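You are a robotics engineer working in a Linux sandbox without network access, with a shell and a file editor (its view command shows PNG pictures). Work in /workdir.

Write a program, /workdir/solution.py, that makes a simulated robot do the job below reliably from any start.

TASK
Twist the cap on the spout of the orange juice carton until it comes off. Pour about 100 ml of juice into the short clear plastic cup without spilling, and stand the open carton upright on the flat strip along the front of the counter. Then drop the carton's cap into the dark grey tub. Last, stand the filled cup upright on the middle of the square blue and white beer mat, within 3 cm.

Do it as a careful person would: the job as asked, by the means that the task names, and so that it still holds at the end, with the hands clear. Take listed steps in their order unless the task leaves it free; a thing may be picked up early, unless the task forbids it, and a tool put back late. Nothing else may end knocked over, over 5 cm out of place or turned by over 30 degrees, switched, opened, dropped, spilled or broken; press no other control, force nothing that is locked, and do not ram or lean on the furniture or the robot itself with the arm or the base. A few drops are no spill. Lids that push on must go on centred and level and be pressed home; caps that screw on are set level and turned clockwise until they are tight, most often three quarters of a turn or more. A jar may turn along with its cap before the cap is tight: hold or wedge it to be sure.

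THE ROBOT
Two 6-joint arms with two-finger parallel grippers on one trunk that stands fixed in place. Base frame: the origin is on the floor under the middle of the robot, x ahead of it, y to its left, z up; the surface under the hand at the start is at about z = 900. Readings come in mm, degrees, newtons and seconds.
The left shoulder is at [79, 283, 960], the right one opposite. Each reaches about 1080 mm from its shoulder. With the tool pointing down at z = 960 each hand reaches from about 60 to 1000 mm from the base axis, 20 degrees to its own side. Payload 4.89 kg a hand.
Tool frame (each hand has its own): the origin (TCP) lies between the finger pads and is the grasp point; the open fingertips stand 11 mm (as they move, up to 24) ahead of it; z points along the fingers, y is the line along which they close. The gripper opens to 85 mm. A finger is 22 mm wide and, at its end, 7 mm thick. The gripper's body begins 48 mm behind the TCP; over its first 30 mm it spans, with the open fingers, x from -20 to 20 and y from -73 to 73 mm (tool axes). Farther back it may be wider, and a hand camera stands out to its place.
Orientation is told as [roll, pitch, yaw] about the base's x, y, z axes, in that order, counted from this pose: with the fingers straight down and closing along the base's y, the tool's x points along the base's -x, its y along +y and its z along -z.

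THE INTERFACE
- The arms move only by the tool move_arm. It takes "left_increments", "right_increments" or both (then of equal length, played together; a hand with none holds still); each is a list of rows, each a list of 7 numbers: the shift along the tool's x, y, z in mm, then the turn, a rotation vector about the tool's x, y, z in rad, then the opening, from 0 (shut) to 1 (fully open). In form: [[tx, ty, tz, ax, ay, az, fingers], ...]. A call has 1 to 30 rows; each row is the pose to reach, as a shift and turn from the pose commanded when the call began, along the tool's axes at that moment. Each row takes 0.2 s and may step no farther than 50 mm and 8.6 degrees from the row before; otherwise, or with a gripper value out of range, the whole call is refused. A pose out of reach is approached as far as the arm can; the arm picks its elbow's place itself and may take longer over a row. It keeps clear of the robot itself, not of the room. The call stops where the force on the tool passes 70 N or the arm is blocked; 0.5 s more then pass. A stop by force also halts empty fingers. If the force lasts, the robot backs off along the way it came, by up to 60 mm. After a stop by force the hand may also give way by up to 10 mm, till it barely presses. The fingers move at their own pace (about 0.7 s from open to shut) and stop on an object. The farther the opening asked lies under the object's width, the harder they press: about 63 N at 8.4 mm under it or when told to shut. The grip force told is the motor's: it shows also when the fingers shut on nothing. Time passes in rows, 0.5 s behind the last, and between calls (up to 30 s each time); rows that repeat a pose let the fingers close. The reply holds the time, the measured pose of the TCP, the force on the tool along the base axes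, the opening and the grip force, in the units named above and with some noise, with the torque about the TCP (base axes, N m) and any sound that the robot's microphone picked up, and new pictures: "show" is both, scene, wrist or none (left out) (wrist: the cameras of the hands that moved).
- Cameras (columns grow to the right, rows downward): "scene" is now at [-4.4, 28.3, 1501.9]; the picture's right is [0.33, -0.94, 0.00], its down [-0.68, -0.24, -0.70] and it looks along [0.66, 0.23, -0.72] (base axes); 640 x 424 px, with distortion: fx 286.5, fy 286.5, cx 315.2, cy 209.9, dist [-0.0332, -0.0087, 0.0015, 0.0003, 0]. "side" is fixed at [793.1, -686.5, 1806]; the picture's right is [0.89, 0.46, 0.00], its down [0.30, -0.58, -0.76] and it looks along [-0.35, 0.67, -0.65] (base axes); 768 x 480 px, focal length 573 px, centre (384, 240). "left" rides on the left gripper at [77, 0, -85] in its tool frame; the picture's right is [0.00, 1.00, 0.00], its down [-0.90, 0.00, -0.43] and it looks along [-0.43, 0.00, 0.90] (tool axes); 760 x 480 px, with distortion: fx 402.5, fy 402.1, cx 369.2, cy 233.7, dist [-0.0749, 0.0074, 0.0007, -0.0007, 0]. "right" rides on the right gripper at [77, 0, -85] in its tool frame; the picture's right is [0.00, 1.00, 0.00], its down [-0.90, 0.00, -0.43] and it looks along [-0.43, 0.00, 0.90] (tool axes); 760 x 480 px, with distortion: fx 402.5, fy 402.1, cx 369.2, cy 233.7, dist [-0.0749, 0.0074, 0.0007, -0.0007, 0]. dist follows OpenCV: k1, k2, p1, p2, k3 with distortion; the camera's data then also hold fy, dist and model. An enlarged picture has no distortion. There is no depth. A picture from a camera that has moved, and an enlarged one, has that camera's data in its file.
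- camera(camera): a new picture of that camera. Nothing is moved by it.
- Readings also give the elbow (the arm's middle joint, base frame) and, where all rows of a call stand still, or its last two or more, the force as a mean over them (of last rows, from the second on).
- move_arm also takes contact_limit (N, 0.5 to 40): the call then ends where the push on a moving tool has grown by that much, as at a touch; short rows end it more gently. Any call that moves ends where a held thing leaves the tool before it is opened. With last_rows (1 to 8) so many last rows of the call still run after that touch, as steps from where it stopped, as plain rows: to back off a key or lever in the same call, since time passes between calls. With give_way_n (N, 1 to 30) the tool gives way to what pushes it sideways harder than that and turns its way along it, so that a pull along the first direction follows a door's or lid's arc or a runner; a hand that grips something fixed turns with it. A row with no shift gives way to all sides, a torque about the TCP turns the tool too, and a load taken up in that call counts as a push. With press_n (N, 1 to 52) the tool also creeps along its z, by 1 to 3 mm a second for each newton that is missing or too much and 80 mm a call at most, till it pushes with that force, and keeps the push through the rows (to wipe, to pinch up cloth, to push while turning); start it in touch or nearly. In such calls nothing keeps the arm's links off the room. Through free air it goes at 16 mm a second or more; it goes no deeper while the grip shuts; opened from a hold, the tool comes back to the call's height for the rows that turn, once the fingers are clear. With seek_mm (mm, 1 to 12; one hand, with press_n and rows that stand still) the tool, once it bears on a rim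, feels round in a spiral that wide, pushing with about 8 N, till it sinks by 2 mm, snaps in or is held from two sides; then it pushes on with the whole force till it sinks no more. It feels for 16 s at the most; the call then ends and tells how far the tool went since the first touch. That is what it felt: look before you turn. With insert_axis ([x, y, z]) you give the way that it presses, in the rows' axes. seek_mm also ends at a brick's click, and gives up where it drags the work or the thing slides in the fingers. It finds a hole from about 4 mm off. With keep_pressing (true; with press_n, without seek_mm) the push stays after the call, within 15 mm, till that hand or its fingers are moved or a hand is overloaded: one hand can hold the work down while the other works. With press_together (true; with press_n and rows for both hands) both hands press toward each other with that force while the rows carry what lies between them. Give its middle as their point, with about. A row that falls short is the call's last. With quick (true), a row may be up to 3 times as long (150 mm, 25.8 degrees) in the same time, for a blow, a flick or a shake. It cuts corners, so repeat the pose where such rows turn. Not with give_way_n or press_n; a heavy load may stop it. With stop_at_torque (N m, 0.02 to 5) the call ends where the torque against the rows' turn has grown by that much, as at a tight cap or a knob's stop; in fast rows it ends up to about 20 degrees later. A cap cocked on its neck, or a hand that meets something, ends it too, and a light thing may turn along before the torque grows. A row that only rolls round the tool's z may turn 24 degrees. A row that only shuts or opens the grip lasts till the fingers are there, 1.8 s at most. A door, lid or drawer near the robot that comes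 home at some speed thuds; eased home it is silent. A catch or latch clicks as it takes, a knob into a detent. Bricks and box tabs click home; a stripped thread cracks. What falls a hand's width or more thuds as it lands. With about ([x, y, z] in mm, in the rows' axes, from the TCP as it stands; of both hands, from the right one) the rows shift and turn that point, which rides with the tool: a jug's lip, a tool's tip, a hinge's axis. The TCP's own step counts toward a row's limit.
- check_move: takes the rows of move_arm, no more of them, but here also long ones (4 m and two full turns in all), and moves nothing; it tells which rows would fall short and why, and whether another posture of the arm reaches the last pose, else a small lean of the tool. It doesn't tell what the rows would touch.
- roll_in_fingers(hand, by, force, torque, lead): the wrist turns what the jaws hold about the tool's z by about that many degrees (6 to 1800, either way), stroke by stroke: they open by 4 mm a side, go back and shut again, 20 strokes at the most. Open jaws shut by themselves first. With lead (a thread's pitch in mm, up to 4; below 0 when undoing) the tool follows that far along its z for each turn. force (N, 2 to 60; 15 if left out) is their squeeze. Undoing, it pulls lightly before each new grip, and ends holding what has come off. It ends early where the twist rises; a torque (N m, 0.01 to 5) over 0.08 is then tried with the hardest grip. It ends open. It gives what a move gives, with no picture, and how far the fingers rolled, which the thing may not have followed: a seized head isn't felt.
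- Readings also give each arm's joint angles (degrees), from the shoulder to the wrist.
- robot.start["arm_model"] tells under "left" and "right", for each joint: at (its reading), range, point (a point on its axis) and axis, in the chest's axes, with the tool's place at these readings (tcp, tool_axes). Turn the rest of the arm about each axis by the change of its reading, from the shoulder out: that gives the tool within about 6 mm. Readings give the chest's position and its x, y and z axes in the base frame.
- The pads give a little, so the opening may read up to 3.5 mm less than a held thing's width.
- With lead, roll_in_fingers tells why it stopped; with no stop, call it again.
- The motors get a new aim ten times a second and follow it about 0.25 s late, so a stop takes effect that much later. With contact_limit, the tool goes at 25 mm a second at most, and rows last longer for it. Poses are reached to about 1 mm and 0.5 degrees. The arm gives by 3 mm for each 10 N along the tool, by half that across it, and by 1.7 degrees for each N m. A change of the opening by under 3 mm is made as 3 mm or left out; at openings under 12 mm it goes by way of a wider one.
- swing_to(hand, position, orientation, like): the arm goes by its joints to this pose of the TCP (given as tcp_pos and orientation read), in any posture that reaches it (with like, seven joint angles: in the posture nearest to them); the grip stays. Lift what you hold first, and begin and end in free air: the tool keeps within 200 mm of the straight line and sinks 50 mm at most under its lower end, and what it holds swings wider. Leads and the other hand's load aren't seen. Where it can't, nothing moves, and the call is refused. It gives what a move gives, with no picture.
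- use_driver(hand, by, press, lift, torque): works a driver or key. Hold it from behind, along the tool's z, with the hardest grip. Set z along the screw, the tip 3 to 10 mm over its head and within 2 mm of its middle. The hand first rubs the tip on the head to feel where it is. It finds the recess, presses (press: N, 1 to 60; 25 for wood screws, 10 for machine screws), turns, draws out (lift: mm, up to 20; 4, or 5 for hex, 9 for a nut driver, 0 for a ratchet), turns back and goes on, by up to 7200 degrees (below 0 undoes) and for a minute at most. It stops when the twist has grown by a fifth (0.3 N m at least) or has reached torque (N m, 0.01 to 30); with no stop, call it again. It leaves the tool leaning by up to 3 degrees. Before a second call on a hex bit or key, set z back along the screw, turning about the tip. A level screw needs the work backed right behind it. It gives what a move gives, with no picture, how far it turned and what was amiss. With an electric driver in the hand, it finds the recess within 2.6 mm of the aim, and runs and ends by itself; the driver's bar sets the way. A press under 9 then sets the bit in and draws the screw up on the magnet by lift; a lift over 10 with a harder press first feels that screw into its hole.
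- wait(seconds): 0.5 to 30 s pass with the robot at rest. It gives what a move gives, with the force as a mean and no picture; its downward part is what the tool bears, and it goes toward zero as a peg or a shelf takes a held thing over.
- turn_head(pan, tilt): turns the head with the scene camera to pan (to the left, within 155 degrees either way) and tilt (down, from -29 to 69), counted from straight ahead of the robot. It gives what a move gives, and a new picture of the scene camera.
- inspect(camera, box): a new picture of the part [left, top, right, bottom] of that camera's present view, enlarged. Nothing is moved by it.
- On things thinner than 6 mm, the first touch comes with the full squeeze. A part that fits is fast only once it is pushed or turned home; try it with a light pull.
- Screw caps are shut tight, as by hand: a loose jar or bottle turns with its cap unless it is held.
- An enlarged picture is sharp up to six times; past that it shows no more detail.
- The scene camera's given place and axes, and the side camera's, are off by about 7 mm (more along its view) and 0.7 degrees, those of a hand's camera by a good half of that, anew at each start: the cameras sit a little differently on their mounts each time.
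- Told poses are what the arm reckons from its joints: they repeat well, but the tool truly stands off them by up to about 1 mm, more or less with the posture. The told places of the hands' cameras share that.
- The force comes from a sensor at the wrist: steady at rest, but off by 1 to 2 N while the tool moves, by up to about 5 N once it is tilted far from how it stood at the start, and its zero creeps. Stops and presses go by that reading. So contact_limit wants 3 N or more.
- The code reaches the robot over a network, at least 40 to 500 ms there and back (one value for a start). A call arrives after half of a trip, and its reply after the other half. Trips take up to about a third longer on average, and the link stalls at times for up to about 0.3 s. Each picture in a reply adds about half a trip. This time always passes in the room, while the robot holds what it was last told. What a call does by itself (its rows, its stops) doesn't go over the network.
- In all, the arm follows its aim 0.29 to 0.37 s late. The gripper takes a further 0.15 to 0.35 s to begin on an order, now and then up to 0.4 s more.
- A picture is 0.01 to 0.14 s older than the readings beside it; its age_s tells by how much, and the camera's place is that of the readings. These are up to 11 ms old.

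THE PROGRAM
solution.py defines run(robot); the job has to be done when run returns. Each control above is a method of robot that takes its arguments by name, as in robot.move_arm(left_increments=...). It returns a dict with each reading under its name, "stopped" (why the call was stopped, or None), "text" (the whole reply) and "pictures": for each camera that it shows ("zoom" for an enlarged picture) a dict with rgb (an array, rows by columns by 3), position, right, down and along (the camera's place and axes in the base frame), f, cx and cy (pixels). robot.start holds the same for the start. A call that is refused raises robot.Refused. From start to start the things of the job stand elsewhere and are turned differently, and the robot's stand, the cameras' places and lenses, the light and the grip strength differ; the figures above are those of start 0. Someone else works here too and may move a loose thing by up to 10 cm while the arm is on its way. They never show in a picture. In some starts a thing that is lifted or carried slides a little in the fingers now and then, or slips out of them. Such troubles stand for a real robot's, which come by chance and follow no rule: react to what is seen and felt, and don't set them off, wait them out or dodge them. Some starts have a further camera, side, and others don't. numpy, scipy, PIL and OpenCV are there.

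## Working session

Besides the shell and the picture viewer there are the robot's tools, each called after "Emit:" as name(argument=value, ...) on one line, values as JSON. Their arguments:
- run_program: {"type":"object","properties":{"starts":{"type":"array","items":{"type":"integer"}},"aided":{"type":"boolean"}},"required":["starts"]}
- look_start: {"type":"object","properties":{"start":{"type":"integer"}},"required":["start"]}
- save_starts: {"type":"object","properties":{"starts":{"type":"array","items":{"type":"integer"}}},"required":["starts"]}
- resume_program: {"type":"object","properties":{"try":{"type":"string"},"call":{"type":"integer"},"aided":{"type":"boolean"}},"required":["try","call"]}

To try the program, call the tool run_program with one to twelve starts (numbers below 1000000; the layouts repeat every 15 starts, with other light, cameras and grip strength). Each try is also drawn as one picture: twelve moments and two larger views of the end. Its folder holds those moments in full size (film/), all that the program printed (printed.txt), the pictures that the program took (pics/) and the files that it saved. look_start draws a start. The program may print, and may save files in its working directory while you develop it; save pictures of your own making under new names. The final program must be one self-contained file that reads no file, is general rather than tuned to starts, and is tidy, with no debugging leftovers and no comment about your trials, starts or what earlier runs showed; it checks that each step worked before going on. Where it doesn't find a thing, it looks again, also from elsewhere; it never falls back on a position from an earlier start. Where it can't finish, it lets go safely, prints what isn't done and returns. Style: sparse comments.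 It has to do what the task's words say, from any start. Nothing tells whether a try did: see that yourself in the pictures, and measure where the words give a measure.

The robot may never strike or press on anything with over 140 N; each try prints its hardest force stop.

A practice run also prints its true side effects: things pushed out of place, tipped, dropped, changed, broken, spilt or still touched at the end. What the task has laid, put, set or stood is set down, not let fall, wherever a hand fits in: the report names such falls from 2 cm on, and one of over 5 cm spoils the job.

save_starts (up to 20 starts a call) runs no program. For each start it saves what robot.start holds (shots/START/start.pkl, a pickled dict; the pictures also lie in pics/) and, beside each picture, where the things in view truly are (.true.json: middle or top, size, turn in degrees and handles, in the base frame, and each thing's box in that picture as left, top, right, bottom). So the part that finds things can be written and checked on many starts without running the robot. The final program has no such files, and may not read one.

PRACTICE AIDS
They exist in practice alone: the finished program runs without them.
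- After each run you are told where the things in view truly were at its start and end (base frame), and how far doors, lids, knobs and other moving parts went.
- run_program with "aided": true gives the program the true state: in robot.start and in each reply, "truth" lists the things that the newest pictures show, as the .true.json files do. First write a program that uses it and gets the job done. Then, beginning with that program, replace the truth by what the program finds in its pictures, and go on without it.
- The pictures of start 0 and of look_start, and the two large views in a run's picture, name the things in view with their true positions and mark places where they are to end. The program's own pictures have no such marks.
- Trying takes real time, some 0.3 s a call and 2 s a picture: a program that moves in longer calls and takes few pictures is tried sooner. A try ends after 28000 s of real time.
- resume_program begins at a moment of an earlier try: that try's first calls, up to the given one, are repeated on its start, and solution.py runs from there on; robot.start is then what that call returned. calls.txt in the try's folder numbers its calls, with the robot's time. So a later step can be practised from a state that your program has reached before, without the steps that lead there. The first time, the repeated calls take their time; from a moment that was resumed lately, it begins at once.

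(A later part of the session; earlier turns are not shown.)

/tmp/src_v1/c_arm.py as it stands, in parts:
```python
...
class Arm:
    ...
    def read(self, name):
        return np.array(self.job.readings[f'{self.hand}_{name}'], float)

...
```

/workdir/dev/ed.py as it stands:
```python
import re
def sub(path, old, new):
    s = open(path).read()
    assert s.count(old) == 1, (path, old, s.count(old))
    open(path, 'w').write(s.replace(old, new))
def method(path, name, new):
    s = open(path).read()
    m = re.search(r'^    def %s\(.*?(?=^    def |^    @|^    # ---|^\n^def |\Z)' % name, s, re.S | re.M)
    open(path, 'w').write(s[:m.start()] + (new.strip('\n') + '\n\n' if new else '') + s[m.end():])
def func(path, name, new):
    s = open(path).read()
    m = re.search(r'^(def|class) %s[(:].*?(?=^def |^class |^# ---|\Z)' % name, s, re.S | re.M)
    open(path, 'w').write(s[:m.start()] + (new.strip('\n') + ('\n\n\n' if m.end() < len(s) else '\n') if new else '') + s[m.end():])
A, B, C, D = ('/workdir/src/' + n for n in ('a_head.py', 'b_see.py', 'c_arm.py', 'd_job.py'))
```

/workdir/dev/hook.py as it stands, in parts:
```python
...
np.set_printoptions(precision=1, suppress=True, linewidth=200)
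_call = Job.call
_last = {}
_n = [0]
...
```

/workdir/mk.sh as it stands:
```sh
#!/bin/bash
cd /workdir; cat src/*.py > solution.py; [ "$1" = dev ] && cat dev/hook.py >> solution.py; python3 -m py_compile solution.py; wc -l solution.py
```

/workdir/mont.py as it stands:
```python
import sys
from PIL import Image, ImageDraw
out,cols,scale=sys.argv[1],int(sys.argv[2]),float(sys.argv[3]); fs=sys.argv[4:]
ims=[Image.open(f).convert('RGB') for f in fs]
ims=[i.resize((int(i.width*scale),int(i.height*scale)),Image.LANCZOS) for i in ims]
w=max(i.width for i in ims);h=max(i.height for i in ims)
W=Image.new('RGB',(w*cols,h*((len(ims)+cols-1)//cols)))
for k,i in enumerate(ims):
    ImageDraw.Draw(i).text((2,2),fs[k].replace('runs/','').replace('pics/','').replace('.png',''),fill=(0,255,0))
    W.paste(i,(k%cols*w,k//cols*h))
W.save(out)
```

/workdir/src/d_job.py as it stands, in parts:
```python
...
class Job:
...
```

Emit:
run_program(starts=[0,2,3,4,5,6], aided=true)

```text
start 0: the program ran to its end; ended at 357 s after 149 calls; force stops 0; side effects: none; picture: runs/015_start0/film.png
truly, at the start (base frame, mm): juice carton middle [463.0, 150.0, 1016.0], turned -69.0 degrees; plastic cup middle [944.0, 248.0, 933.0], turned -90.0 degrees; counter front strip top [360.0, -300.0, 900.0], turned -90.0 degrees; lid middle [463.0, 150.0, 1131.0], turned -69.0 degrees; scrap tub middle [303.0, 469.0, 938.0], turned 64.0 degrees; beer mat middle [310.0, -140.0, 901.0], turned 140.0 degrees; crown cap middle [315.0, 453.0, 907.0], turned 64.0 degrees; small block middle [560.0, 528.0, 922.0], turned -76.0 degrees; crown cap middle [312.0, 487.0, 907.0], turned 64.0 degrees; crown cap middle [283.0, 467.0, 907.0], turned 64.0 degrees
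truly, at the end (base frame, mm): juice carton middle [379.0, 216.0, 1016.0], turned -27.0 degrees; plastic cup middle [315.0, -136.0, 940.0], turned -136.0 degrees; counter front strip top [360.0, -300.0, 900.0], turned -90.0 degrees; lid middle [302.0, 468.0, 916.0], turned -168.0 degrees; scrap tub middle [303.0, 469.0, 938.0], turned 64.0 degrees; beer mat middle [310.0, -140.0, 901.0], turned 140.0 degrees; small block middle [560.0, 528.0, 922.0], turned -76.0 degrees; crown cap middle [315.0, 453.0, 907.0], turned 64.0 degrees; crown cap middle [312.0, 487.0, 907.0], turned 64.0 degrees; crown cap middle [283.0, 467.0, 907.0], turned 64.0 degrees
truly, parts that move: sugar syrup pump slides from 0 (shut) to 13 (open) mm: -0 at the start, -0 to -0 on the way, -0 at the end; first lane key slides from 0 (shut) to 5 (open) mm: -0 at the start, -0 to -0 on the way, -0 at the end; third lane key slides from 0 (shut) to 5 (open) mm: -0 at the start, -0 to -0 on the way, -0 at the end; second lane key slides from 0 (shut) to 5 (open) mm: -0 at the start, -0 to -0 on the way, -0 at the end; first cup carrier slides from 0 (shut) to 395 (open) mm: 0 at the start, 0 to 0 on the way, 0 at the end; second cup carrier slides from 0 (shut) to 368 (open) mm: 0 at the start, 0 to 0 on the way, 0 at the end; third cup carrier slides from 0 (shut) to 318 (open) mm: 0 at the start, 0 to 0 on the way, 0 at the end; main switch turns from 0 (shut) to 90 (open) degrees: 0 at the start, 0 to 0 on the way, 0 at the end
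cups [(array([680.1, 127.6, 975. ]), 0.79), (array([791.1,   4.6, 975. ]), 0.45), (array([588.1, 224.6, 975. ]), 0.44)] (0.1s)
#136 319.4 move_arm travel<take_cup<serve_cup r [611.1, 68.0, 1047.6] F[-2.9, 1.2, -2.3] g85.2/0.0
      = find_cups [(array([679.1, 129.6, 975. ]), 0.44)] (0.0s)
      = fit_rim [677.9 128.4 977.1] (0.2s)
#137 321.6 move_arm take_cup<serve_cup<attempt r [625.8, 81.8, 968.2] F[-3.2, 1.7, -1.5] g85.2/0.1
      = find_cups [(array([679.9, 129.4, 975. ]), 0.46)] (0.0s)
      = fit_rim [678.6 128.4 976.2] (0.2s)
#138 326.0 move_arm take_cup<serve_cup<attempt r [678.6, 127.9, 950.3] F[-3.2, 1.3, -1.6] g85.2/0.1
#139 328.1 move_arm fingers<grip<take_cup r [678.6, 127.9, 951.2] F[-3.31, 1.45, -0.32] g73.6/21.8
      T plastic cup [681.0, 129.0, 938.0] -103.0 0
#140 328.1 camera scene<look_round<serve_cup
      = find_tub [306. 466. 975.] (0.5s)
      = find_mat [ 312. -136.  902.] (1.1s)
      = map_ground  (0.0s)
      = route [(array([679., 128.]), 41), (array([509., 130.]), 50), (array([ 312., -136.]), 8)] (0.2s)
#141 332.1 move_arm carry_cup<serve_cup<attempt r [679.5, 128.0, 961.4] F[-3.5, 1.1, -3.3] g73.6/21.6
      T plastic cup [682.0, 129.0, 948.0] -103.0 1
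#142 335.6 move_arm carry_cup<serve_cup<attempt r [509.6, 129.4, 962.2] F[-3.0, 1.9, -2.9] g73.6/22.0
      T plastic cup [512.0, 131.0, 949.0] -94.0 0
#143 340.8 move_arm carry_cup<serve_cup<attempt r [311.8, -136.8, 961.4] F[-0.6, 0.9, -2.9] g73.6/22.1
      T plastic cup [315.0, -137.0, 948.0] -136.0 0
#144 340.8 camera scene<look_round<serve_cup
      = find_tub [306. 466. 975.] (0.5s)
      = find_mat None (1.0s)
      = map_ground  (0.0s)
#145 345.6 move_arm stand_cup<serve_cup<attempt r [311.9, -135.9, 952.9] F[-1.2, 0.7, -1.3] g73.6/22.5 STOP stopped in row 8 (right hand): the force on the tool changed by as much as was asked; the commanded pose now l
      T plastic cup [315.0, -136.0, 940.0] -136.0 0
#146 347.8 move_arm fingers<release<stand_cup r [311.8, -135.9, 952.9] F[-1.14, 0.34, -1.51] g85.2/0.0
#147 350.3 move_arm stand_cup<serve_cup<attempt r [238.1, -148.1, 975.7] F[-0.8, 0.4, -1.8] g85.2/0.1
      = find_cups [(array([ 315.8, -134.8,  975. ]), 0.6)] (0.0s)
#148 355.7 move_arm travel<rest<serve_cup r [591.4, -459.8, 1247.7] F[0.3, 0.3, -1.5] g85.2/0.1
#149 355.7 inspect zoom<serve_cup<attempt
      = find_mat [ 313.8 -136.8  902. ] (0.1s)
      = find_cups [(array([ 314.8, -130.8,  975. ]), 0.76)] (0.0s)
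The cup stands 6 mm from the middle of the mat.
Done.

start 2: the program ran to its end; ended at 123 s after 59 calls; force stops 0; side effects: none; picture: runs/015_start2/film.png
truly, at the start (base frame, mm): juice carton middle [388.0, 111.0, 1016.0], turned 174.0 degrees; plastic cup middle [944.0, 198.0, 933.0], turned -90.0 degrees; counter front strip top [360.0, -350.0, 900.0], turned -90.0 degrees; lid middle [388.0, 111.0, 1131.0], turned 174.0 degrees; scrap tub middle [396.0, 241.0, 938.0], turned 123.0 degrees; beer mat middle [370.0, -105.0, 901.0], turned -177.0 degrees; crown cap middle [387.0, 223.0, 907.0], turned 123.0 degrees; crown cap middle [385.0, 258.0, 907.0], turned 123.0 degrees; crown cap middle [416.0, 242.0, 907.0], turned 123.0 degrees
truly, at the end (base frame, mm): juice carton middle [325.0, 24.0, 1016.0], turned 129.0 degrees; plastic cup middle [944.0, 198.0, 933.0], turned -90.0 degrees; counter front strip top [360.0, -350.0, 900.0], turned -90.0 degrees; lid middle [325.0, 24.0, 1131.0], turned 129.0 degrees; scrap tub middle [396.0, 241.0, 938.0], turned 123.0 degrees; beer mat middle [370.0, -105.0, 901.0], turned -177.0 degrees; small block middle [500.0, 410.0, 922.0], turned -76.0 degrees; sugar syrup pump middle [772.0, 750.0, 1115.0], slid to -0.0 (shut 0.0, open 13.0); crown cap middle [416.0, 242.0, 907.0], turned 123.0 degrees; sugar syrup bottle middle [790.0, 750.0, 992.0], turned -90.0 degrees
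truly, parts that move: sugar syrup pump slides from 0 (shut) to 13 (open) mm: -0 at the start, -0 to -0 on the way, -0 at the end; second lane key slides from 0 (shut) to 5 (open) mm: -0 at the start, -0 to -0 on the way, -0 at the end; first lane key slides from 0 (shut) to 5 (open) mm: -0 at the start, -0 to -0 on the way, -0 at the end; third lane key slides from 0 (shut) to 5 (open) mm: -0 at the start, -0 to -0 on the way, -0 at the end; first cup carrier slides from 0 (shut) to 395 (open) mm: 0 at the start, 0 to 0 on the way, 0 at the end; second cup carrier slides from 0 (shut) to 368 (open) mm: 0 at the start, 0 to 0 on the way, 0 at the end
rying to fetch the cup: the cup is not where it seemed to be.
#48 98.6 camera scene<look_round<fetch_cup
      = find_tub [394. 242. 975.] (0.5s)
      = find_mat None (1.3s)
      = map_ground  (0.0s)
#49 98.6 inspect zoom<cup_guesses<take_cup
      = find_cups [(array([921.9, 194.5, 975. ]), 0.79), (array([793.9, 159.5, 975. ]), 0.42)] (0.2s)
#50 103.0 move_arm travel<take_cup<fetch_cup l [835.3, 217.9, 1051.1] F[2.0, 1.0, -2.1] g85.1/0.0
      = find_cups [(array([893.9, 207.5, 975. ]), 0.65), (array([942.9, 197.5, 975. ]), 0.47)] (0.0s)
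      = fit_rim [886.2 209.  967. ] (0.2s)
#51 105.0 move_arm take_cup<fetch_cup<attempt l [818.6, 226.7, 956.0] F[1.6, 0.6, -1.8] g85.1/0.0
      = find_cups [] (0.0s)
Trying to fetch the cup: the cup is not where it seemed to be.
#52 108.2 move_arm travel<rest<let_go l [592.1, 458.9, 1252.1] F[2.7, -0.4, -4.2] g85.1/0.1
      T juice carton [324.0, 23.0, 1016.0] 129.0 0
      = route [(array([325.,  25.]), 39), (array([325.,  24.]), 39), (array([326.,  25.]), 39)] (0.1s)
#53 109.5 move_arm carry_carton<flat_ground<let_go r [325.5, 24.2, 1037.0] F[5.8, 0.1, -2.9] g66.1/47.2
      T juice carton [324.0, 23.0, 1029.0] 129.0 0
      T lid [324.0, 23.0, 1143.0] 129.0 0
      = update (array([ 0. , -0.5,  0. ]), 0.99) (0.0s)
#54 110.9 move_arm carry_carton<flat_ground<let_go r [326.7, 25.0, 1037.7] F[5.7, -0.1, -2.9] g66.1/47.4
      T juice carton [325.0, 23.0, 1029.0] 129.0 1
      T lid [324.0, 24.0, 1144.0] 129.0 1
      = update (array([ 0. , -0.5,  0. ]), 0.94) (0.0s)
#55 112.1 move_arm carry_carton<flat_ground<let_go r [326.5, 26.0, 1036.5] F[4.9, -0.4, -2.7] g66.1/47.4
      T juice carton [325.0, 24.0, 1028.0] 129.0 0
      T lid [325.0, 24.0, 1143.0] 129.0 0
#56 113.8 move_arm let_go<attempt r [326.8, 26.1, 1025.0] F[5.3, 0.1, 0.0] g66.1/47.3 STOP stopped in row 2 (right hand): the force on the tool changed by as much as was asked; the commanded pose now l
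      T juice carton [325.0, 24.0, 1017.0] 129.0 0
      T lid [325.0, 24.0, 1131.0] 129.0 0
#57 115.6 move_arm fingers<release<back_off r [326.8, 26.1, 1025.0] F[5.33, -0.1, 4.32] g85.1/0.0
      T juice carton [325.0, 24.0, 1016.0] 129.0 0
#58 117.5 move_arm back_off<rest<let_go r [276.0, -15.3, 1035.1] F[5.5, 0.1, 4.7] g85.1/0.0
#59 122.5 move_arm travel<rest<let_go r [591.8, -458.3, 1250.8] F[2.1, 0.7, 3.9] g85.1/0.1
Not done: fetch the cup; twist off the cap; pour the juice; stand the carton on the strip; drop the cap into the tub; stand the cup on the mat

start 3: the program ran to its end; ended at 458 s after 211 calls; force stops 0; side effects: none; picture: runs/015_start3/film.png
truly, at the start (base frame, mm): juice carton middle [536.0, 209.0, 1016.0], turned 36.0 degrees; plastic cup middle [994.0, 298.0, 933.0], turned -90.0 degrees; counter front strip top [410.0, -250.0, 900.0], turned -90.0 degrees; lid middle [536.0, 209.0, 1131.0], turned 36.0 degrees; scrap tub middle [431.0, 561.0, 938.0], turned 120.0 degrees; beer mat middle [441.0, -160.0, 901.0], turned -56.0 degrees; crown cap middle [421.0, 543.0, 907.0], turned 120.0 degrees; crown cap middle [451.0, 561.0, 907.0], turned 120.0 degrees; crown cap middle [421.0, 578.0, 907.0], turned 120.0 degrees; small block middle [610.0, 566.0, 922.0], turned -76.0 degrees
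truly, at the end (base frame, mm): juice carton middle [411.0, -594.0, 1016.0], turned -67.0 degrees; plastic cup middle [537.0, 193.0, 938.0], turned -109.0 degrees; counter front strip top [410.0, -250.0, 900.0], turned -90.0 degrees; lid middle [710.0, 466.0, 905.0], turned -75.0 degrees; scrap tub middle [431.0, 561.0, 938.0], turned 120.0 degrees; beer mat middle [441.0, -160.0, 901.0], turned -56.0 degrees; small block middle [610.0, 566.0, 922.0], turned -76.0 degrees; crown cap middle [421.0, 578.0, 907.0], turned 120.0 degrees
truly, parts that move: second lane key slides from 0 (shut) to 5 (open) mm: -0 at the start, -0 to -0 on the way, -0 at the end; first lane key slides from 0 (shut) to 5 (open) mm: -0 at the start, -0 to -0 on the way, -0 at the end; third lane key slides from 0 (shut) to 5 (open) mm: -0 at the start, -0 to -0 on the way, -0 at the end; first cup carrier slides from 0 (shut) to 395 (open) mm: 0 at the start, 0 to 0 on the way, 0 at the end; second cup carrier slides from 0 (shut) to 368 (open) mm: 0 at the start, 0 to 0 on the way, 0 at the end; third cup carrier slides from 0 (shut) to 318 (open) mm: 0 at the start, 0 to 0 on the way, 0 at the end; sugar syrup pump slides from 0 (shut) to 13 (open) mm: -0 at the start, -0 to -0 on the way, -0 at the end; main switch turns from 0 (shut) to 90 (open) degrees: 0 at the start, 0 to 0 on the way, 0 at the end
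.0 1
      = update (array([ 0. , -0.5,  0.5]), 0.9) (0.0s)
#194 428.6 move_arm carry_carton<put_carton_back<attempt r [413.2, -600.3, 1036.3] F[-0.4, 7.4, -5.3] g66.4/37.7
      T juice carton [411.0, -596.0, 1029.0] -66.0 1
      = update (array([ 0. , -0.5,  0.5]), 0.92) (0.0s)
#195 429.9 move_arm carry_carton<put_carton_back<attempt r [415.2, -600.6, 1037.2] F[-0.4, 6.9, -4.9] g66.4/38.0
      T juice carton [413.0, -596.0, 1030.0] -67.0 1
#196 432.7 move_arm lower_carton<put_carton_back<attempt r [414.0, -600.3, 1024.5] F[-0.5, 6.4, -1.9] g66.4/38.6 STOP stopped in row 11 (right hand): the force on the tool changed by as much as was asked; the commanded pose now 
      T juice carton [412.0, -596.0, 1017.0] -67.0 1
#197 434.4 move_arm fingers<release<lower_carton r [414.0, -600.4, 1024.6] F[-0.74, 6.8, 1.43] g75.2/0.0
      T juice carton [411.0, -594.0, 1016.0] -67.0 0
#198 436.5 move_arm fingers<release<back_off r [414.0, -600.4, 1024.5] F[-0.72, 6.82, 2.46] g85.3/0.1
#199 438.4 move_arm back_off<rest<put_carton_back r [388.7, -540.7, 1034.7] F[-1.1, 6.0, 1.8] g85.3/0.1
#200 442.2 move_arm travel<rest<put_carton_back r [590.2, -459.2, 1249.6] F[0.3, 5.4, 4.2] g85.3/0.1
#201 442.2 camera scene<search<put_carton_back
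      = find_carton None (0.1s)
#202 443.9 turn_head face<search<put_carton_back
      = find_carton None (0.0s)
#203 443.9 inspect zoom<search<put_carton_back
      = find_carton None (0.0s)
#204 446.3 turn_head face<search<put_carton_back
      = find_carton None (0.1s)
#205 446.3 inspect zoom<search<put_carton_back
      = find_carton None (0.1s)
#206 448.7 turn_head face<search<put_carton_back
      = find_carton None (0.1s)
#207 448.7 inspect zoom<search<put_carton_back
      = find_carton None (0.1s)
Trying to stand the carton on the strip: the standing carton is not to be seen.
#208 451.3 move_arm let_go<attempt l [710.0, 466.2, 923.8] F[0.3, -0.2, 1.4] g26.9/33.0 STOP stopped in row 1 (left hand): the force on the tool changed by as much as was asked; the commanded pose now li
      T lid [710.0, 466.0, 908.0] -75.0 2
#209 453.2 move_arm fingers<release<back_off l [709.9, 466.1, 923.8] F[0.22, -0.45, 0.52] g44.7/0.1
      T lid [710.0, 466.0, 905.0] -75.0 0
#210 454.9 move_arm back_off<rest<let_go l [709.8, 466.0, 993.5] F[-0.3, 0.5, 0.0] g44.7/0.0
#211 457.5 move_arm travel<rest<let_go l [480.6, 450.1, 1269.8] F[0.5, -0.8, 0.0] g44.7/0.2
Not done: stand the carton on the strip; drop the cap into the tub; stand the cup on the mat

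start 4: the program ran to its end; ended at 126 s after 56 calls; force stops 0; side effects: none; picture: runs/015_start4/film.png
truly, at the start (base frame, mm): juice carton middle [515.0, 163.0, 1016.0], turned 39.0 degrees; plastic cup middle [994.0, 248.0, 933.0], turned -90.0 degrees; counter front strip top [410.0, -300.0, 900.0], turned -90.0 degrees; lid middle [515.0, 163.0, 1131.0], turned 39.0 degrees; scrap tub middle [504.0, 504.0, 938.0], turned -15.0 degrees; beer mat middle [434.0, -129.0, 901.0], turned -80.0 degrees
truly, at the end (base frame, mm): juice carton middle [439.0, 4.0, 1016.0], turned 49.0 degrees; plastic cup middle [994.0, 248.0, 933.0], turned -90.0 degrees; counter front strip top [410.0, -300.0, 900.0], turned -90.0 degrees; lid middle [439.0, 4.0, 1131.0], turned 49.0 degrees; scrap tub middle [504.0, 504.0, 938.0], turned -15.0 degrees; beer mat middle [434.0, -129.0, 901.0], turned -80.0 degrees; small block middle [610.0, 530.0, 922.0], turned -76.0 degrees; sugar syrup pump middle [822.0, 800.0, 1115.0], slid to -0.0 (shut 0.0, open 13.0)
truly, parts that move: sugar syrup pump slides from 0 (shut) to 13 (open) mm: -0 at the start, -0 to -0 on the way, -0 at the end; second lane key slides from 0 (shut) to 5 (open) mm: -0 at the start, -0 to -0 on the way, -0 at the end; first lane key slides from 0 (shut) to 5 (open) mm: -0 at the start, -0 to -0 on the way, -0 at the end; third lane key slides from 0 (shut) to 5 (open) mm: -0 at the start, -0 to -0 on the way, -0 at the end; first cup carrier slides from 0 (shut) to 395 (open) mm: 0 at the start, 0 to 0 on the way, 0 at the end; second cup carrier slides from 0 (shut) to 368 (open) mm: 0 at the start, 0 to 0 on the way, 0 at the end
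t where it seemed to be.
#45 100.2 camera scene<look_round<fetch_cup
      = find_tub None (0.5s)
      = find_mat None (1.2s)
      = map_ground  (0.0s)
#46 100.2 inspect zoom<cup_guesses<take_cup
      = find_cups [(array([984.8, 269.4, 975. ]), 0.85), (array([847.8, 225.4, 975. ]), 0.43)] (0.2s)
#47 105.2 move_arm travel<take_cup<fetch_cup l [895.5, 284.0, 1050.3] F[-0.3, 0.3, 1.4] g85.2/0.0
      T lid [439.0, 5.0, 1131.0] 49.0 0
      = find_cups [(array([948.8, 261.4, 975. ]), 0.64)] (0.0s)
      = fit_rim [948.6 261.8 969.4] (0.2s)
#48 107.4 move_arm take_cup<fetch_cup<attempt l [880.4, 272.8, 959.2] F[-0.3, 1.5, 1.6] g85.2/0.1
      T lid [440.0, 5.0, 1131.0] 49.0 0
      = find_cups [] (0.0s)
Trying to fetch the cup: the cup is not where it seemed to be.
#49 111.0 move_arm travel<rest<let_go l [588.9, 459.2, 1249.5] F[0.5, 0.8, 0.3] g85.2/0.0
      T lid [439.0, 5.0, 1131.0] 49.0 0
      = route [(array([442.,   7.]), 48), (array([442.,   7.]), 48), (array([442.,   8.]), 48)] (0.1s)
#50 112.4 move_arm carry_carton<flat_ground<let_go r [441.8, 7.4, 1037.3] F[-1.0, 0.8, -8.9] g66.8/41.2
      T juice carton [439.0, 5.0, 1029.0] 49.0 0
      T lid [439.0, 5.0, 1143.0] 49.0 0
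      = update (array([0. , 0.5, 1. ]), 0.97) (0.0s)
#51 114.0 move_arm carry_carton<flat_ground<let_go r [441.9, 7.1, 1037.4] F[-1.0, 0.2, -8.2] g66.8/40.4
      T juice carton [439.0, 4.0, 1029.0] 49.0 1
      T lid [440.0, 6.0, 1143.0] 49.0 1
      = update (array([0. , 0. , 0.5]), 0.99) (0.0s)
#52 115.4 move_arm carry_carton<flat_ground<let_go r [441.8, 8.0, 1036.7] F[-1.2, 0.3, -8.8] g66.8/40.9
      T juice carton [440.0, 5.0, 1028.0] 49.0 1
      T lid [441.0, 7.0, 1143.0] 49.0 1
#53 117.2 move_arm let_go<attempt r [442.6, 8.2, 1025.1] F[-0.7, 1.0, -5.7] g66.8/40.8 STOP stopped in row 2 (right hand): the force on the tool changed by as much as was asked; the commanded pose now l
      T juice carton [440.0, 5.0, 1017.0] 49.0 1
      T lid [441.0, 7.0, 1131.0] 49.0 1
#54 119.2 move_arm fingers<release<back_off r [442.1, 7.9, 1025.1] F[-0.98, 0.32, -0.99] g85.2/0.0
      T juice carton [439.0, 4.0, 1016.0] 49.0 0
      T lid [439.0, 4.0, 1131.0] 49.0 0
#55 121.2 move_arm back_off<rest<let_go r [398.3, -40.6, 1035.0] F[-1.0, 0.1, 0.3] g85.2/0.0
#56 126.0 move_arm travel<rest<let_go r [588.0, -460.2, 1252.2] F[0.5, -0.6, 1.8] g85.2/0.0
Not done: fetch the cup; twist off the cap; pour the juice; stand the carton on the strip; drop the cap into the tub; stand the cup on the mat

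start 5: the program ran to its end; ended at 74 s after 21 calls; force stops 0; side effects: none; picture: runs/015_start5/film.png
truly, at the start (base frame, mm): juice carton middle [463.0, 182.0, 1016.0], turned 97.0 degrees; plastic cup middle [944.0, 248.0, 933.0], turned -90.0 degrees; counter front strip top [360.0, -300.0, 900.0], turned -90.0 degrees; lid middle [463.0, 182.0, 1131.0], turned 97.0 degrees; scrap tub middle [366.0, 571.0, 938.0], turned 116.0 degrees; beer mat middle [400.0, -84.0, 901.0], turned 36.0 degrees
truly, at the end (base frame, mm): juice carton middle [463.0, 182.0, 1016.0], turned 97.0 degrees; plastic cup middle [944.0, 248.0, 933.0], turned -90.0 degrees; counter front strip top [360.0, -300.0, 900.0], turned -90.0 degrees; lid middle [463.0, 182.0, 1131.0], turned 97.0 degrees; scrap tub middle [366.0, 571.0, 938.0], turned 116.0 degrees; beer mat middle [400.0, -84.0, 901.0], turned 36.0 degrees; small block middle [596.0, 460.0, 922.0], turned -76.0 degrees; sugar syrup pump middle [772.0, 800.0, 1115.0], slid to -0.0 (shut 0.0, open 13.0); crown cap middle [386.0, 570.0, 907.0], turned 116.0 degrees; crown cap middle [355.0, 554.0, 907.0], turned 116.0 degrees; crown cap middle [357.0, 589.0, 907.0], turned 116.0 degrees
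truly, parts that move: sugar syrup pump slides from 0 (shut) to 13 (open) mm: -0 at the start, -0 to -0 on the way, -0 at the end
= find_tub [350. 552. 975.] (0.5s)
      = find_mat [384. -84. 902.] (1.2s)
      = map_ground  (0.0s)
      = find_carton (array([ 448.2,  173.2, 1119. ]), np.float64(6.375)) (0.1s)
#7 24.4 move_arm travel<take_carton<ready_carton r [363.1, 145.7, 1201.3] F[-2.8, 0.8, -3.9] g85.2/0.0
Trying to take hold of the carton: the right arm fell short (None).
      = find_carton None (0.2s)
#8 29.2 move_arm travel<rest<search r [591.4, -459.8, 1248.9] F[-3.5, 1.6, -5.1] g85.2/0.2
#9 30.9 turn_head face<search<take_carton
      = find_carton (array([ 449. ,  173.8, 1119. ]), np.float64(6.75)) (0.1s)
#10 35.5 move_arm travel<take_carton<ready_carton r [366.0, 150.3, 1197.3] F[-3.3, 0.4, -4.3] g85.2/0.0
Trying to take hold of the carton: the right arm fell short (None).
      = find_carton None (0.2s)
#11 40.3 move_arm travel<rest<search r [592.3, -460.2, 1250.1] F[-3.7, 2.2, -4.8] g85.2/0.0
#12 41.6 turn_head face<search<take_carton
      = find_carton (array([ 448.5,  173.8, 1119. ]), np.float64(7.5)) (0.1s)
#13 46.3 move_arm travel<take_carton<ready_carton r [364.7, 153.2, 1198.5] F[-3.2, 1.1, -4.2] g85.2/0.0
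      = find_carton (array([ 466.8,  182. , 1119. ]), np.float64(7.125)) (0.1s)
      = find_carton None (0.1s)
#14 47.9 move_arm take_carton<ready_carton<attempt r [365.8, 153.0, 1196.0] F[-3.2, 1.1, -3.8] g85.2/0.0
Trying to take hold of the carton: the right arm fell short (None).
      = find_carton None (0.1s)
#15 52.5 move_arm travel<rest<search r [590.4, -459.3, 1251.2] F[-3.3, 1.7, -5.4] g85.2/0.1
#16 53.8 turn_head face<search<take_carton
      = find_carton (array([ 448.5,  173.5, 1119. ]), np.float64(6.375)) (0.1s)
#17 58.4 move_arm travel<take_carton<ready_carton r [365.8, 147.6, 1199.1] F[-2.9, 1.0, -4.5] g85.2/0.0
Trying to take hold of the carton: the right arm fell short (None).
      = find_carton None (0.2s)
#18 63.2 move_arm travel<rest<search r [589.7, -459.9, 1251.3] F[-3.5, 2.7, -4.9] g85.2/0.0
#19 64.5 turn_head face<search<take_carton
      = find_carton (array([ 448.5,  173.5, 1119. ]), np.float64(6.0)) (0.1s)
#20 69.5 move_arm travel<take_carton<ready_carton r [364.3, 150.5, 1249.4] F[-3.4, 1.2, -5.1] g85.2/0.1
Trying to take hold of the carton: the right arm fell short (None).
#21 74.1 move_arm travel<rest<let_go r [592.6, -459.5, 1251.4] F[-3.0, 2.2, -4.5] g85.2/0.0
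Not done: take hold of the carton; fetch the cup; twist off the cap; pour the juice; stand the carton on the strip; drop the cap into the tub; stand the cup on the mat

start 6: the program ran to its end; ended at 121 s after 57 calls; force stops 0; side effects: none; picture: runs/015_start6/film.png
truly, at the start (base frame, mm): juice carton middle [464.0, 202.0, 1016.0], turned 64.0 degrees; plastic cup middle [994.0, 248.0, 933.0], turned -90.0 degrees; counter front strip top [410.0, -300.0, 900.0], turned -90.0 degrees; lid middle [464.0, 202.0, 1131.0], turned 64.0 degrees; scrap tub middle [357.0, 428.0, 938.0], turned 88.0 degrees; beer mat middle [383.0, -82.0, 901.0], turned 168.0 degrees; small block middle [495.0, 460.0, 922.0], turned -76.0 degrees; crown cap middle [374.0, 418.0, 907.0], turned 88.0 degrees; crown cap middle [339.0, 418.0, 907.0], turned 88.0 degrees; crown cap middle [358.0, 448.0, 907.0], turned 88.0 degrees
truly, at the end (base frame, mm): juice carton middle [441.0, -197.0, 1016.0], turned -11.0 degrees; plastic cup middle [994.0, 248.0, 933.0], turned -90.0 degrees; counter front strip top [410.0, -300.0, 900.0], turned -90.0 degrees; lid middle [441.0, -197.0, 1131.0], turned -11.0 degrees; scrap tub middle [357.0, 428.0, 938.0], turned 88.0 degrees; beer mat middle [383.0, -82.0, 901.0], turned 168.0 degrees; small block middle [495.0, 460.0, 922.0], turned -76.0 degrees; crown cap middle [358.0, 448.0, 907.0], turned 88.0 degrees; crown cap middle [339.0, 418.0, 907.0], turned 88.0 degrees
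truly, parts that move: sugar syrup pump slides from 0 (shut) to 13 (open) mm: -0 at the start, -0 to -0 on the way, -0 at the end; second lane key slides from 0 (shut) to 5 (open) mm: -0 at the start, -0 to -0 on the way, -0 at the end; first lane key slides from 0 (shut) to 5 (open) mm: -0 at the start, -0 to -0 on the way, -0 at the end; third lane key slides from 0 (shut) to 5 (open) mm: -0 at the start, -0 to -0 on the way, -0 at the end; fourth lane key slides from 0 (shut) to 5 (open) mm: -0 at the start, -0 to -0 on the way, -0 at the end; first cup carrier slides from 0 (shut) to 395 (open) mm: 0 at the start, 0 to 0 on the way, 0 at the end; second cup carrier slides from 0 (shut) to 368 (open) mm: 0 at the start, 0 to 0 on the way, 0 at the end
 0.6, 2.4] g85.1/0.0
      = find_cups [] (0.0s)
Trying to fetch the cup: the cup is not where it seemed to be.
#46 97.1 camera scene<look_round<fetch_cup
      = find_tub None (0.5s)
      = find_mat [380. -84. 902.] (1.1s)
      = map_ground  (0.0s)
#47 97.1 inspect zoom<cup_guesses<take_cup
      = find_cups [(array([975.7, 241.8, 975. ]), 0.75)] (0.2s)
#48 101.5 move_arm travel<take_cup<fetch_cup l [887.4, 259.0, 1049.1] F[0.6, 1.4, 1.2] g85.1/0.0
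      = find_cups [(array([940.7, 255.8, 975. ]), 0.57)] (0.0s)
      = fit_rim [933.6 258.3 969.4] (0.2s)
#49 103.6 move_arm take_cup<fetch_cup<attempt l [865.3, 271.6, 960.3] F[1.1, 0.9, 1.7] g85.1/0.1
      = find_cups [] (0.0s)
Trying to fetch the cup: the cup is not where it seemed to be.
#50 107.1 move_arm travel<rest<let_go l [590.8, 461.3, 1249.7] F[1.3, 0.5, 1.8] g85.1/0.1
      = route [(array([ 446., -200.]), -10), (array([ 446., -200.]), -10), (array([ 446., -200.]), -10)] (0.1s)
#51 108.5 move_arm carry_carton<flat_ground<let_go r [446.4, -201.0, 1036.4] F[1.2, -2.8, -10.4] g66.4/50.5
      T juice carton [442.0, -199.0, 1028.0] -11.0 0
      T lid [442.0, -199.0, 1142.0] -11.0 0
      = update (array([0., 0., 0.]), 0.98) (0.0s)
#52 110.0 move_arm carry_carton<flat_ground<let_go r [445.6, -200.1, 1037.3] F[1.1, -3.3, -10.4] g66.4/50.9
      T juice carton [441.0, -198.0, 1029.0] -11.0 1
      T lid [442.0, -198.0, 1143.0] -11.0 1
      = update (array([0., 0., 0.]), 0.98) (0.0s)
#53 111.2 move_arm carry_carton<flat_ground<let_go r [445.6, -199.2, 1037.1] F[1.1, -3.1, -10.3] g66.4/50.7
      T juice carton [442.0, -197.0, 1028.0] -11.0 0
      T lid [442.0, -197.0, 1143.0] -11.0 0
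#54 112.9 move_arm let_go<attempt r [445.6, -199.1, 1025.4] F[1.1, -3.0, -5.9] g66.4/50.8 STOP stopped in row 2 (right hand): the force on the tool changed by as much as was asked; the commanded pose now l
      T juice carton [442.0, -197.0, 1017.0] -11.0 0
      T lid [442.0, -197.0, 1131.0] -11.0 0
#55 114.8 move_arm fingers<release<back_off r [445.6, -199.1, 1025.4] F[1.22, -3.36, -2.8] g84.7/0.1
      T juice carton [441.0, -197.0, 1016.0] -11.0 0
      T lid [441.0, -197.0, 1131.0] -11.0 0
#56 116.8 move_arm back_off<rest<let_go r [382.1, -187.3, 1035.9] F[1.6, -3.3, -2.3] g84.7/0.0
#57 120.9 move_arm travel<rest<let_go r [589.3, -459.9, 1250.4] F[0.7, -2.2, -1.6] g84.7/0.0
Not done: fetch the cup; twist off the cap; pour the juice; stand the carton on the strip; drop the cap into the tub; stand the cup on the mat
```

```bash
cd /workdir && python3 - <<'E'
exec(open('dev/ed.py').read())
sub('dev/hook.py', "_call = Job.call\n", """import builtins as _b
_log = open('log.txt', 'w')
def print(*a, **k):
    _b.print(*a, file=_log, flush=True)
    if not str(a[0]).startswith(('#', '   ')): _b.print(f'[#{_n[0]}]', *a)
_call = Job.call
""")
E
ls runs/015_start{2,4,6}/pics | grep left.png | tr '\n' ' '; f() { ls runs/015_start$1/pics/*_left.png | sed -n 2,3p; }; python3 mont.py /tmp/m1.png 2 0.9 $(f 2) $(f 4) $(f 6); for s in 2 4 6; do grep -E "mount|find_cups|fit_rim|find_carton" runs/015_start$s/printed.txt | head -13 | cut -c1-170; echo; done
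```

```text
000_left.png 042_left.png 044_left.png 047_left.png 048_left.png 052_left.png 053_left.png 057_left.png 058_left.png 062_left.png 063_left.png 000_left.png 038_left.png 040_left.png 043_left.png 044_left.png 048_left.png 049_left.png 053_left.png 054_left.png 058_left.png 059_left.png 000_left.png 040_left.png 042_left.png 045_left.png 046_left.png 050_left.png 051_left.png 055_left.png 056_left.png 060_left.png 061_left.png       = mount_error [-3.3 -1.2 -3.2] (0.1s)
      = mount_error [-3.9 -0.7 -1.6] (0.1s)
      = find_carton (array([ 385.2,  108.8, 1119. ]), np.float64(83.25)) (0.2s)
      = find_carton (array([ 385. ,  108.8, 1119. ]), np.float64(83.25)) (0.1s)
      = find_carton (array([ 388. ,  116.2, 1119. ]), np.float64(83.625)) (0.1s)
      = find_carton (array([ 385. ,  108.8, 1119. ]), np.float64(82.875)) (0.1s)
      = find_carton (array([ 388.5,  116. , 1119. ]), np.float64(83.25)) (0.1s)
      = find_cups [(array([924., 195., 975.]), 0.7), (array([ 735., -209.,  975.]), 0.56), (array([775., -31., 975.]), 0.55)] (0.4s)
      = find_cups [(array([923., 196., 975.]), 0.65)] (0.4s)
      = find_cups [(array([894., 208., 975.]), 0.67)] (0.0s)
      = fit_rim [886.1 209.5 967.2] (0.2s)
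      = find_cups [] (0.0s)
      = find_cups [(array([922.1, 195.5, 975. ]), 0.78), (array([793.1, 160.5, 975. ]), 0.42)] (0.2s)

      = mount_error [ 2.5 -1.6 -2.1] (0.1s)
      = mount_error [-0.5  0.1 -0.6] (0.1s)
      = find_carton (array([ 520. ,  178.5, 1119. ]), np.float64(40.5)) (0.2s)
      = find_carton (array([ 519.8,  178.8, 1119. ]), np.float64(40.5)) (0.1s)
      = find_carton (array([ 518.8,  166.5, 1119. ]), np.float64(39.0)) (0.1s)
      = find_carton None (0.0s)
      = find_carton (array([ 519.8,  178.8, 1119. ]), np.float64(40.5)) (0.1s)
      = find_cups [(array([ 804., -167.,  975.]), 0.65), (array([845.,  31., 975.]), 0.62), (array([847., 232., 975.]), 0.52)] (0.4s)
      = find_cups [(array([985., 269., 975.]), 0.69), (array([846., 237., 975.]), 0.55), (array([708., 240., 975.]), 0.49)] (0.4s)
      = find_cups [(array([947., 263., 975.]), 0.64)] (0.0s)
      = fit_rim [949.7 261.5 968.8] (0.2s)
      = find_cups [] (0.0s)
      = find_cups [(array([984.7, 269.5, 975. ]), 0.86), (array([840.7, 227.5, 975. ]), 0.44)] (0.1s)

      = mount_error [-2.  -4.3  0.7] (0.1s)
      = mount_error [ 3.2  1.7 -2.8] (0.1s)
      = find_carton (array([ 466.8,  185.8, 1119. ]), np.float64(63.375)) (0.2s)
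      = find_carton (array([ 466.5,  185. , 1119. ]), np.float64(63.0)) (0.1s)
      = find_carton (array([ 468.2,  203.8, 1119. ]), np.float64(64.125)) (0.1s)
      = find_carton (array([ 466.5,  185. , 1119. ]), np.float64(63.375)) (0.1s)
      = find_carton (array([ 468. ,  204.2, 1119. ]), np.float64(63.375)) (0.1s)
      = find_cups [(array([978., 242., 975.]), 0.69), (array([ 794., -183.,  975.]), 0.52), (array([823.,   5., 975.]), 0.52)] (0.4s)
      = find_cups [(array([977., 242., 975.]), 0.64), (array([837., 215., 975.]), 0.43)] (0.4s)
      = find_cups [(array([942., 257., 975.]), 0.57)] (0.0s)
      = fit_rim [937.2 258.7 966.5] (0.2s)
      = find_cups [] (0.0s)
      = find_cups [(array([975.2, 241.7, 975. ]), 0.74)] (0.2s)
```

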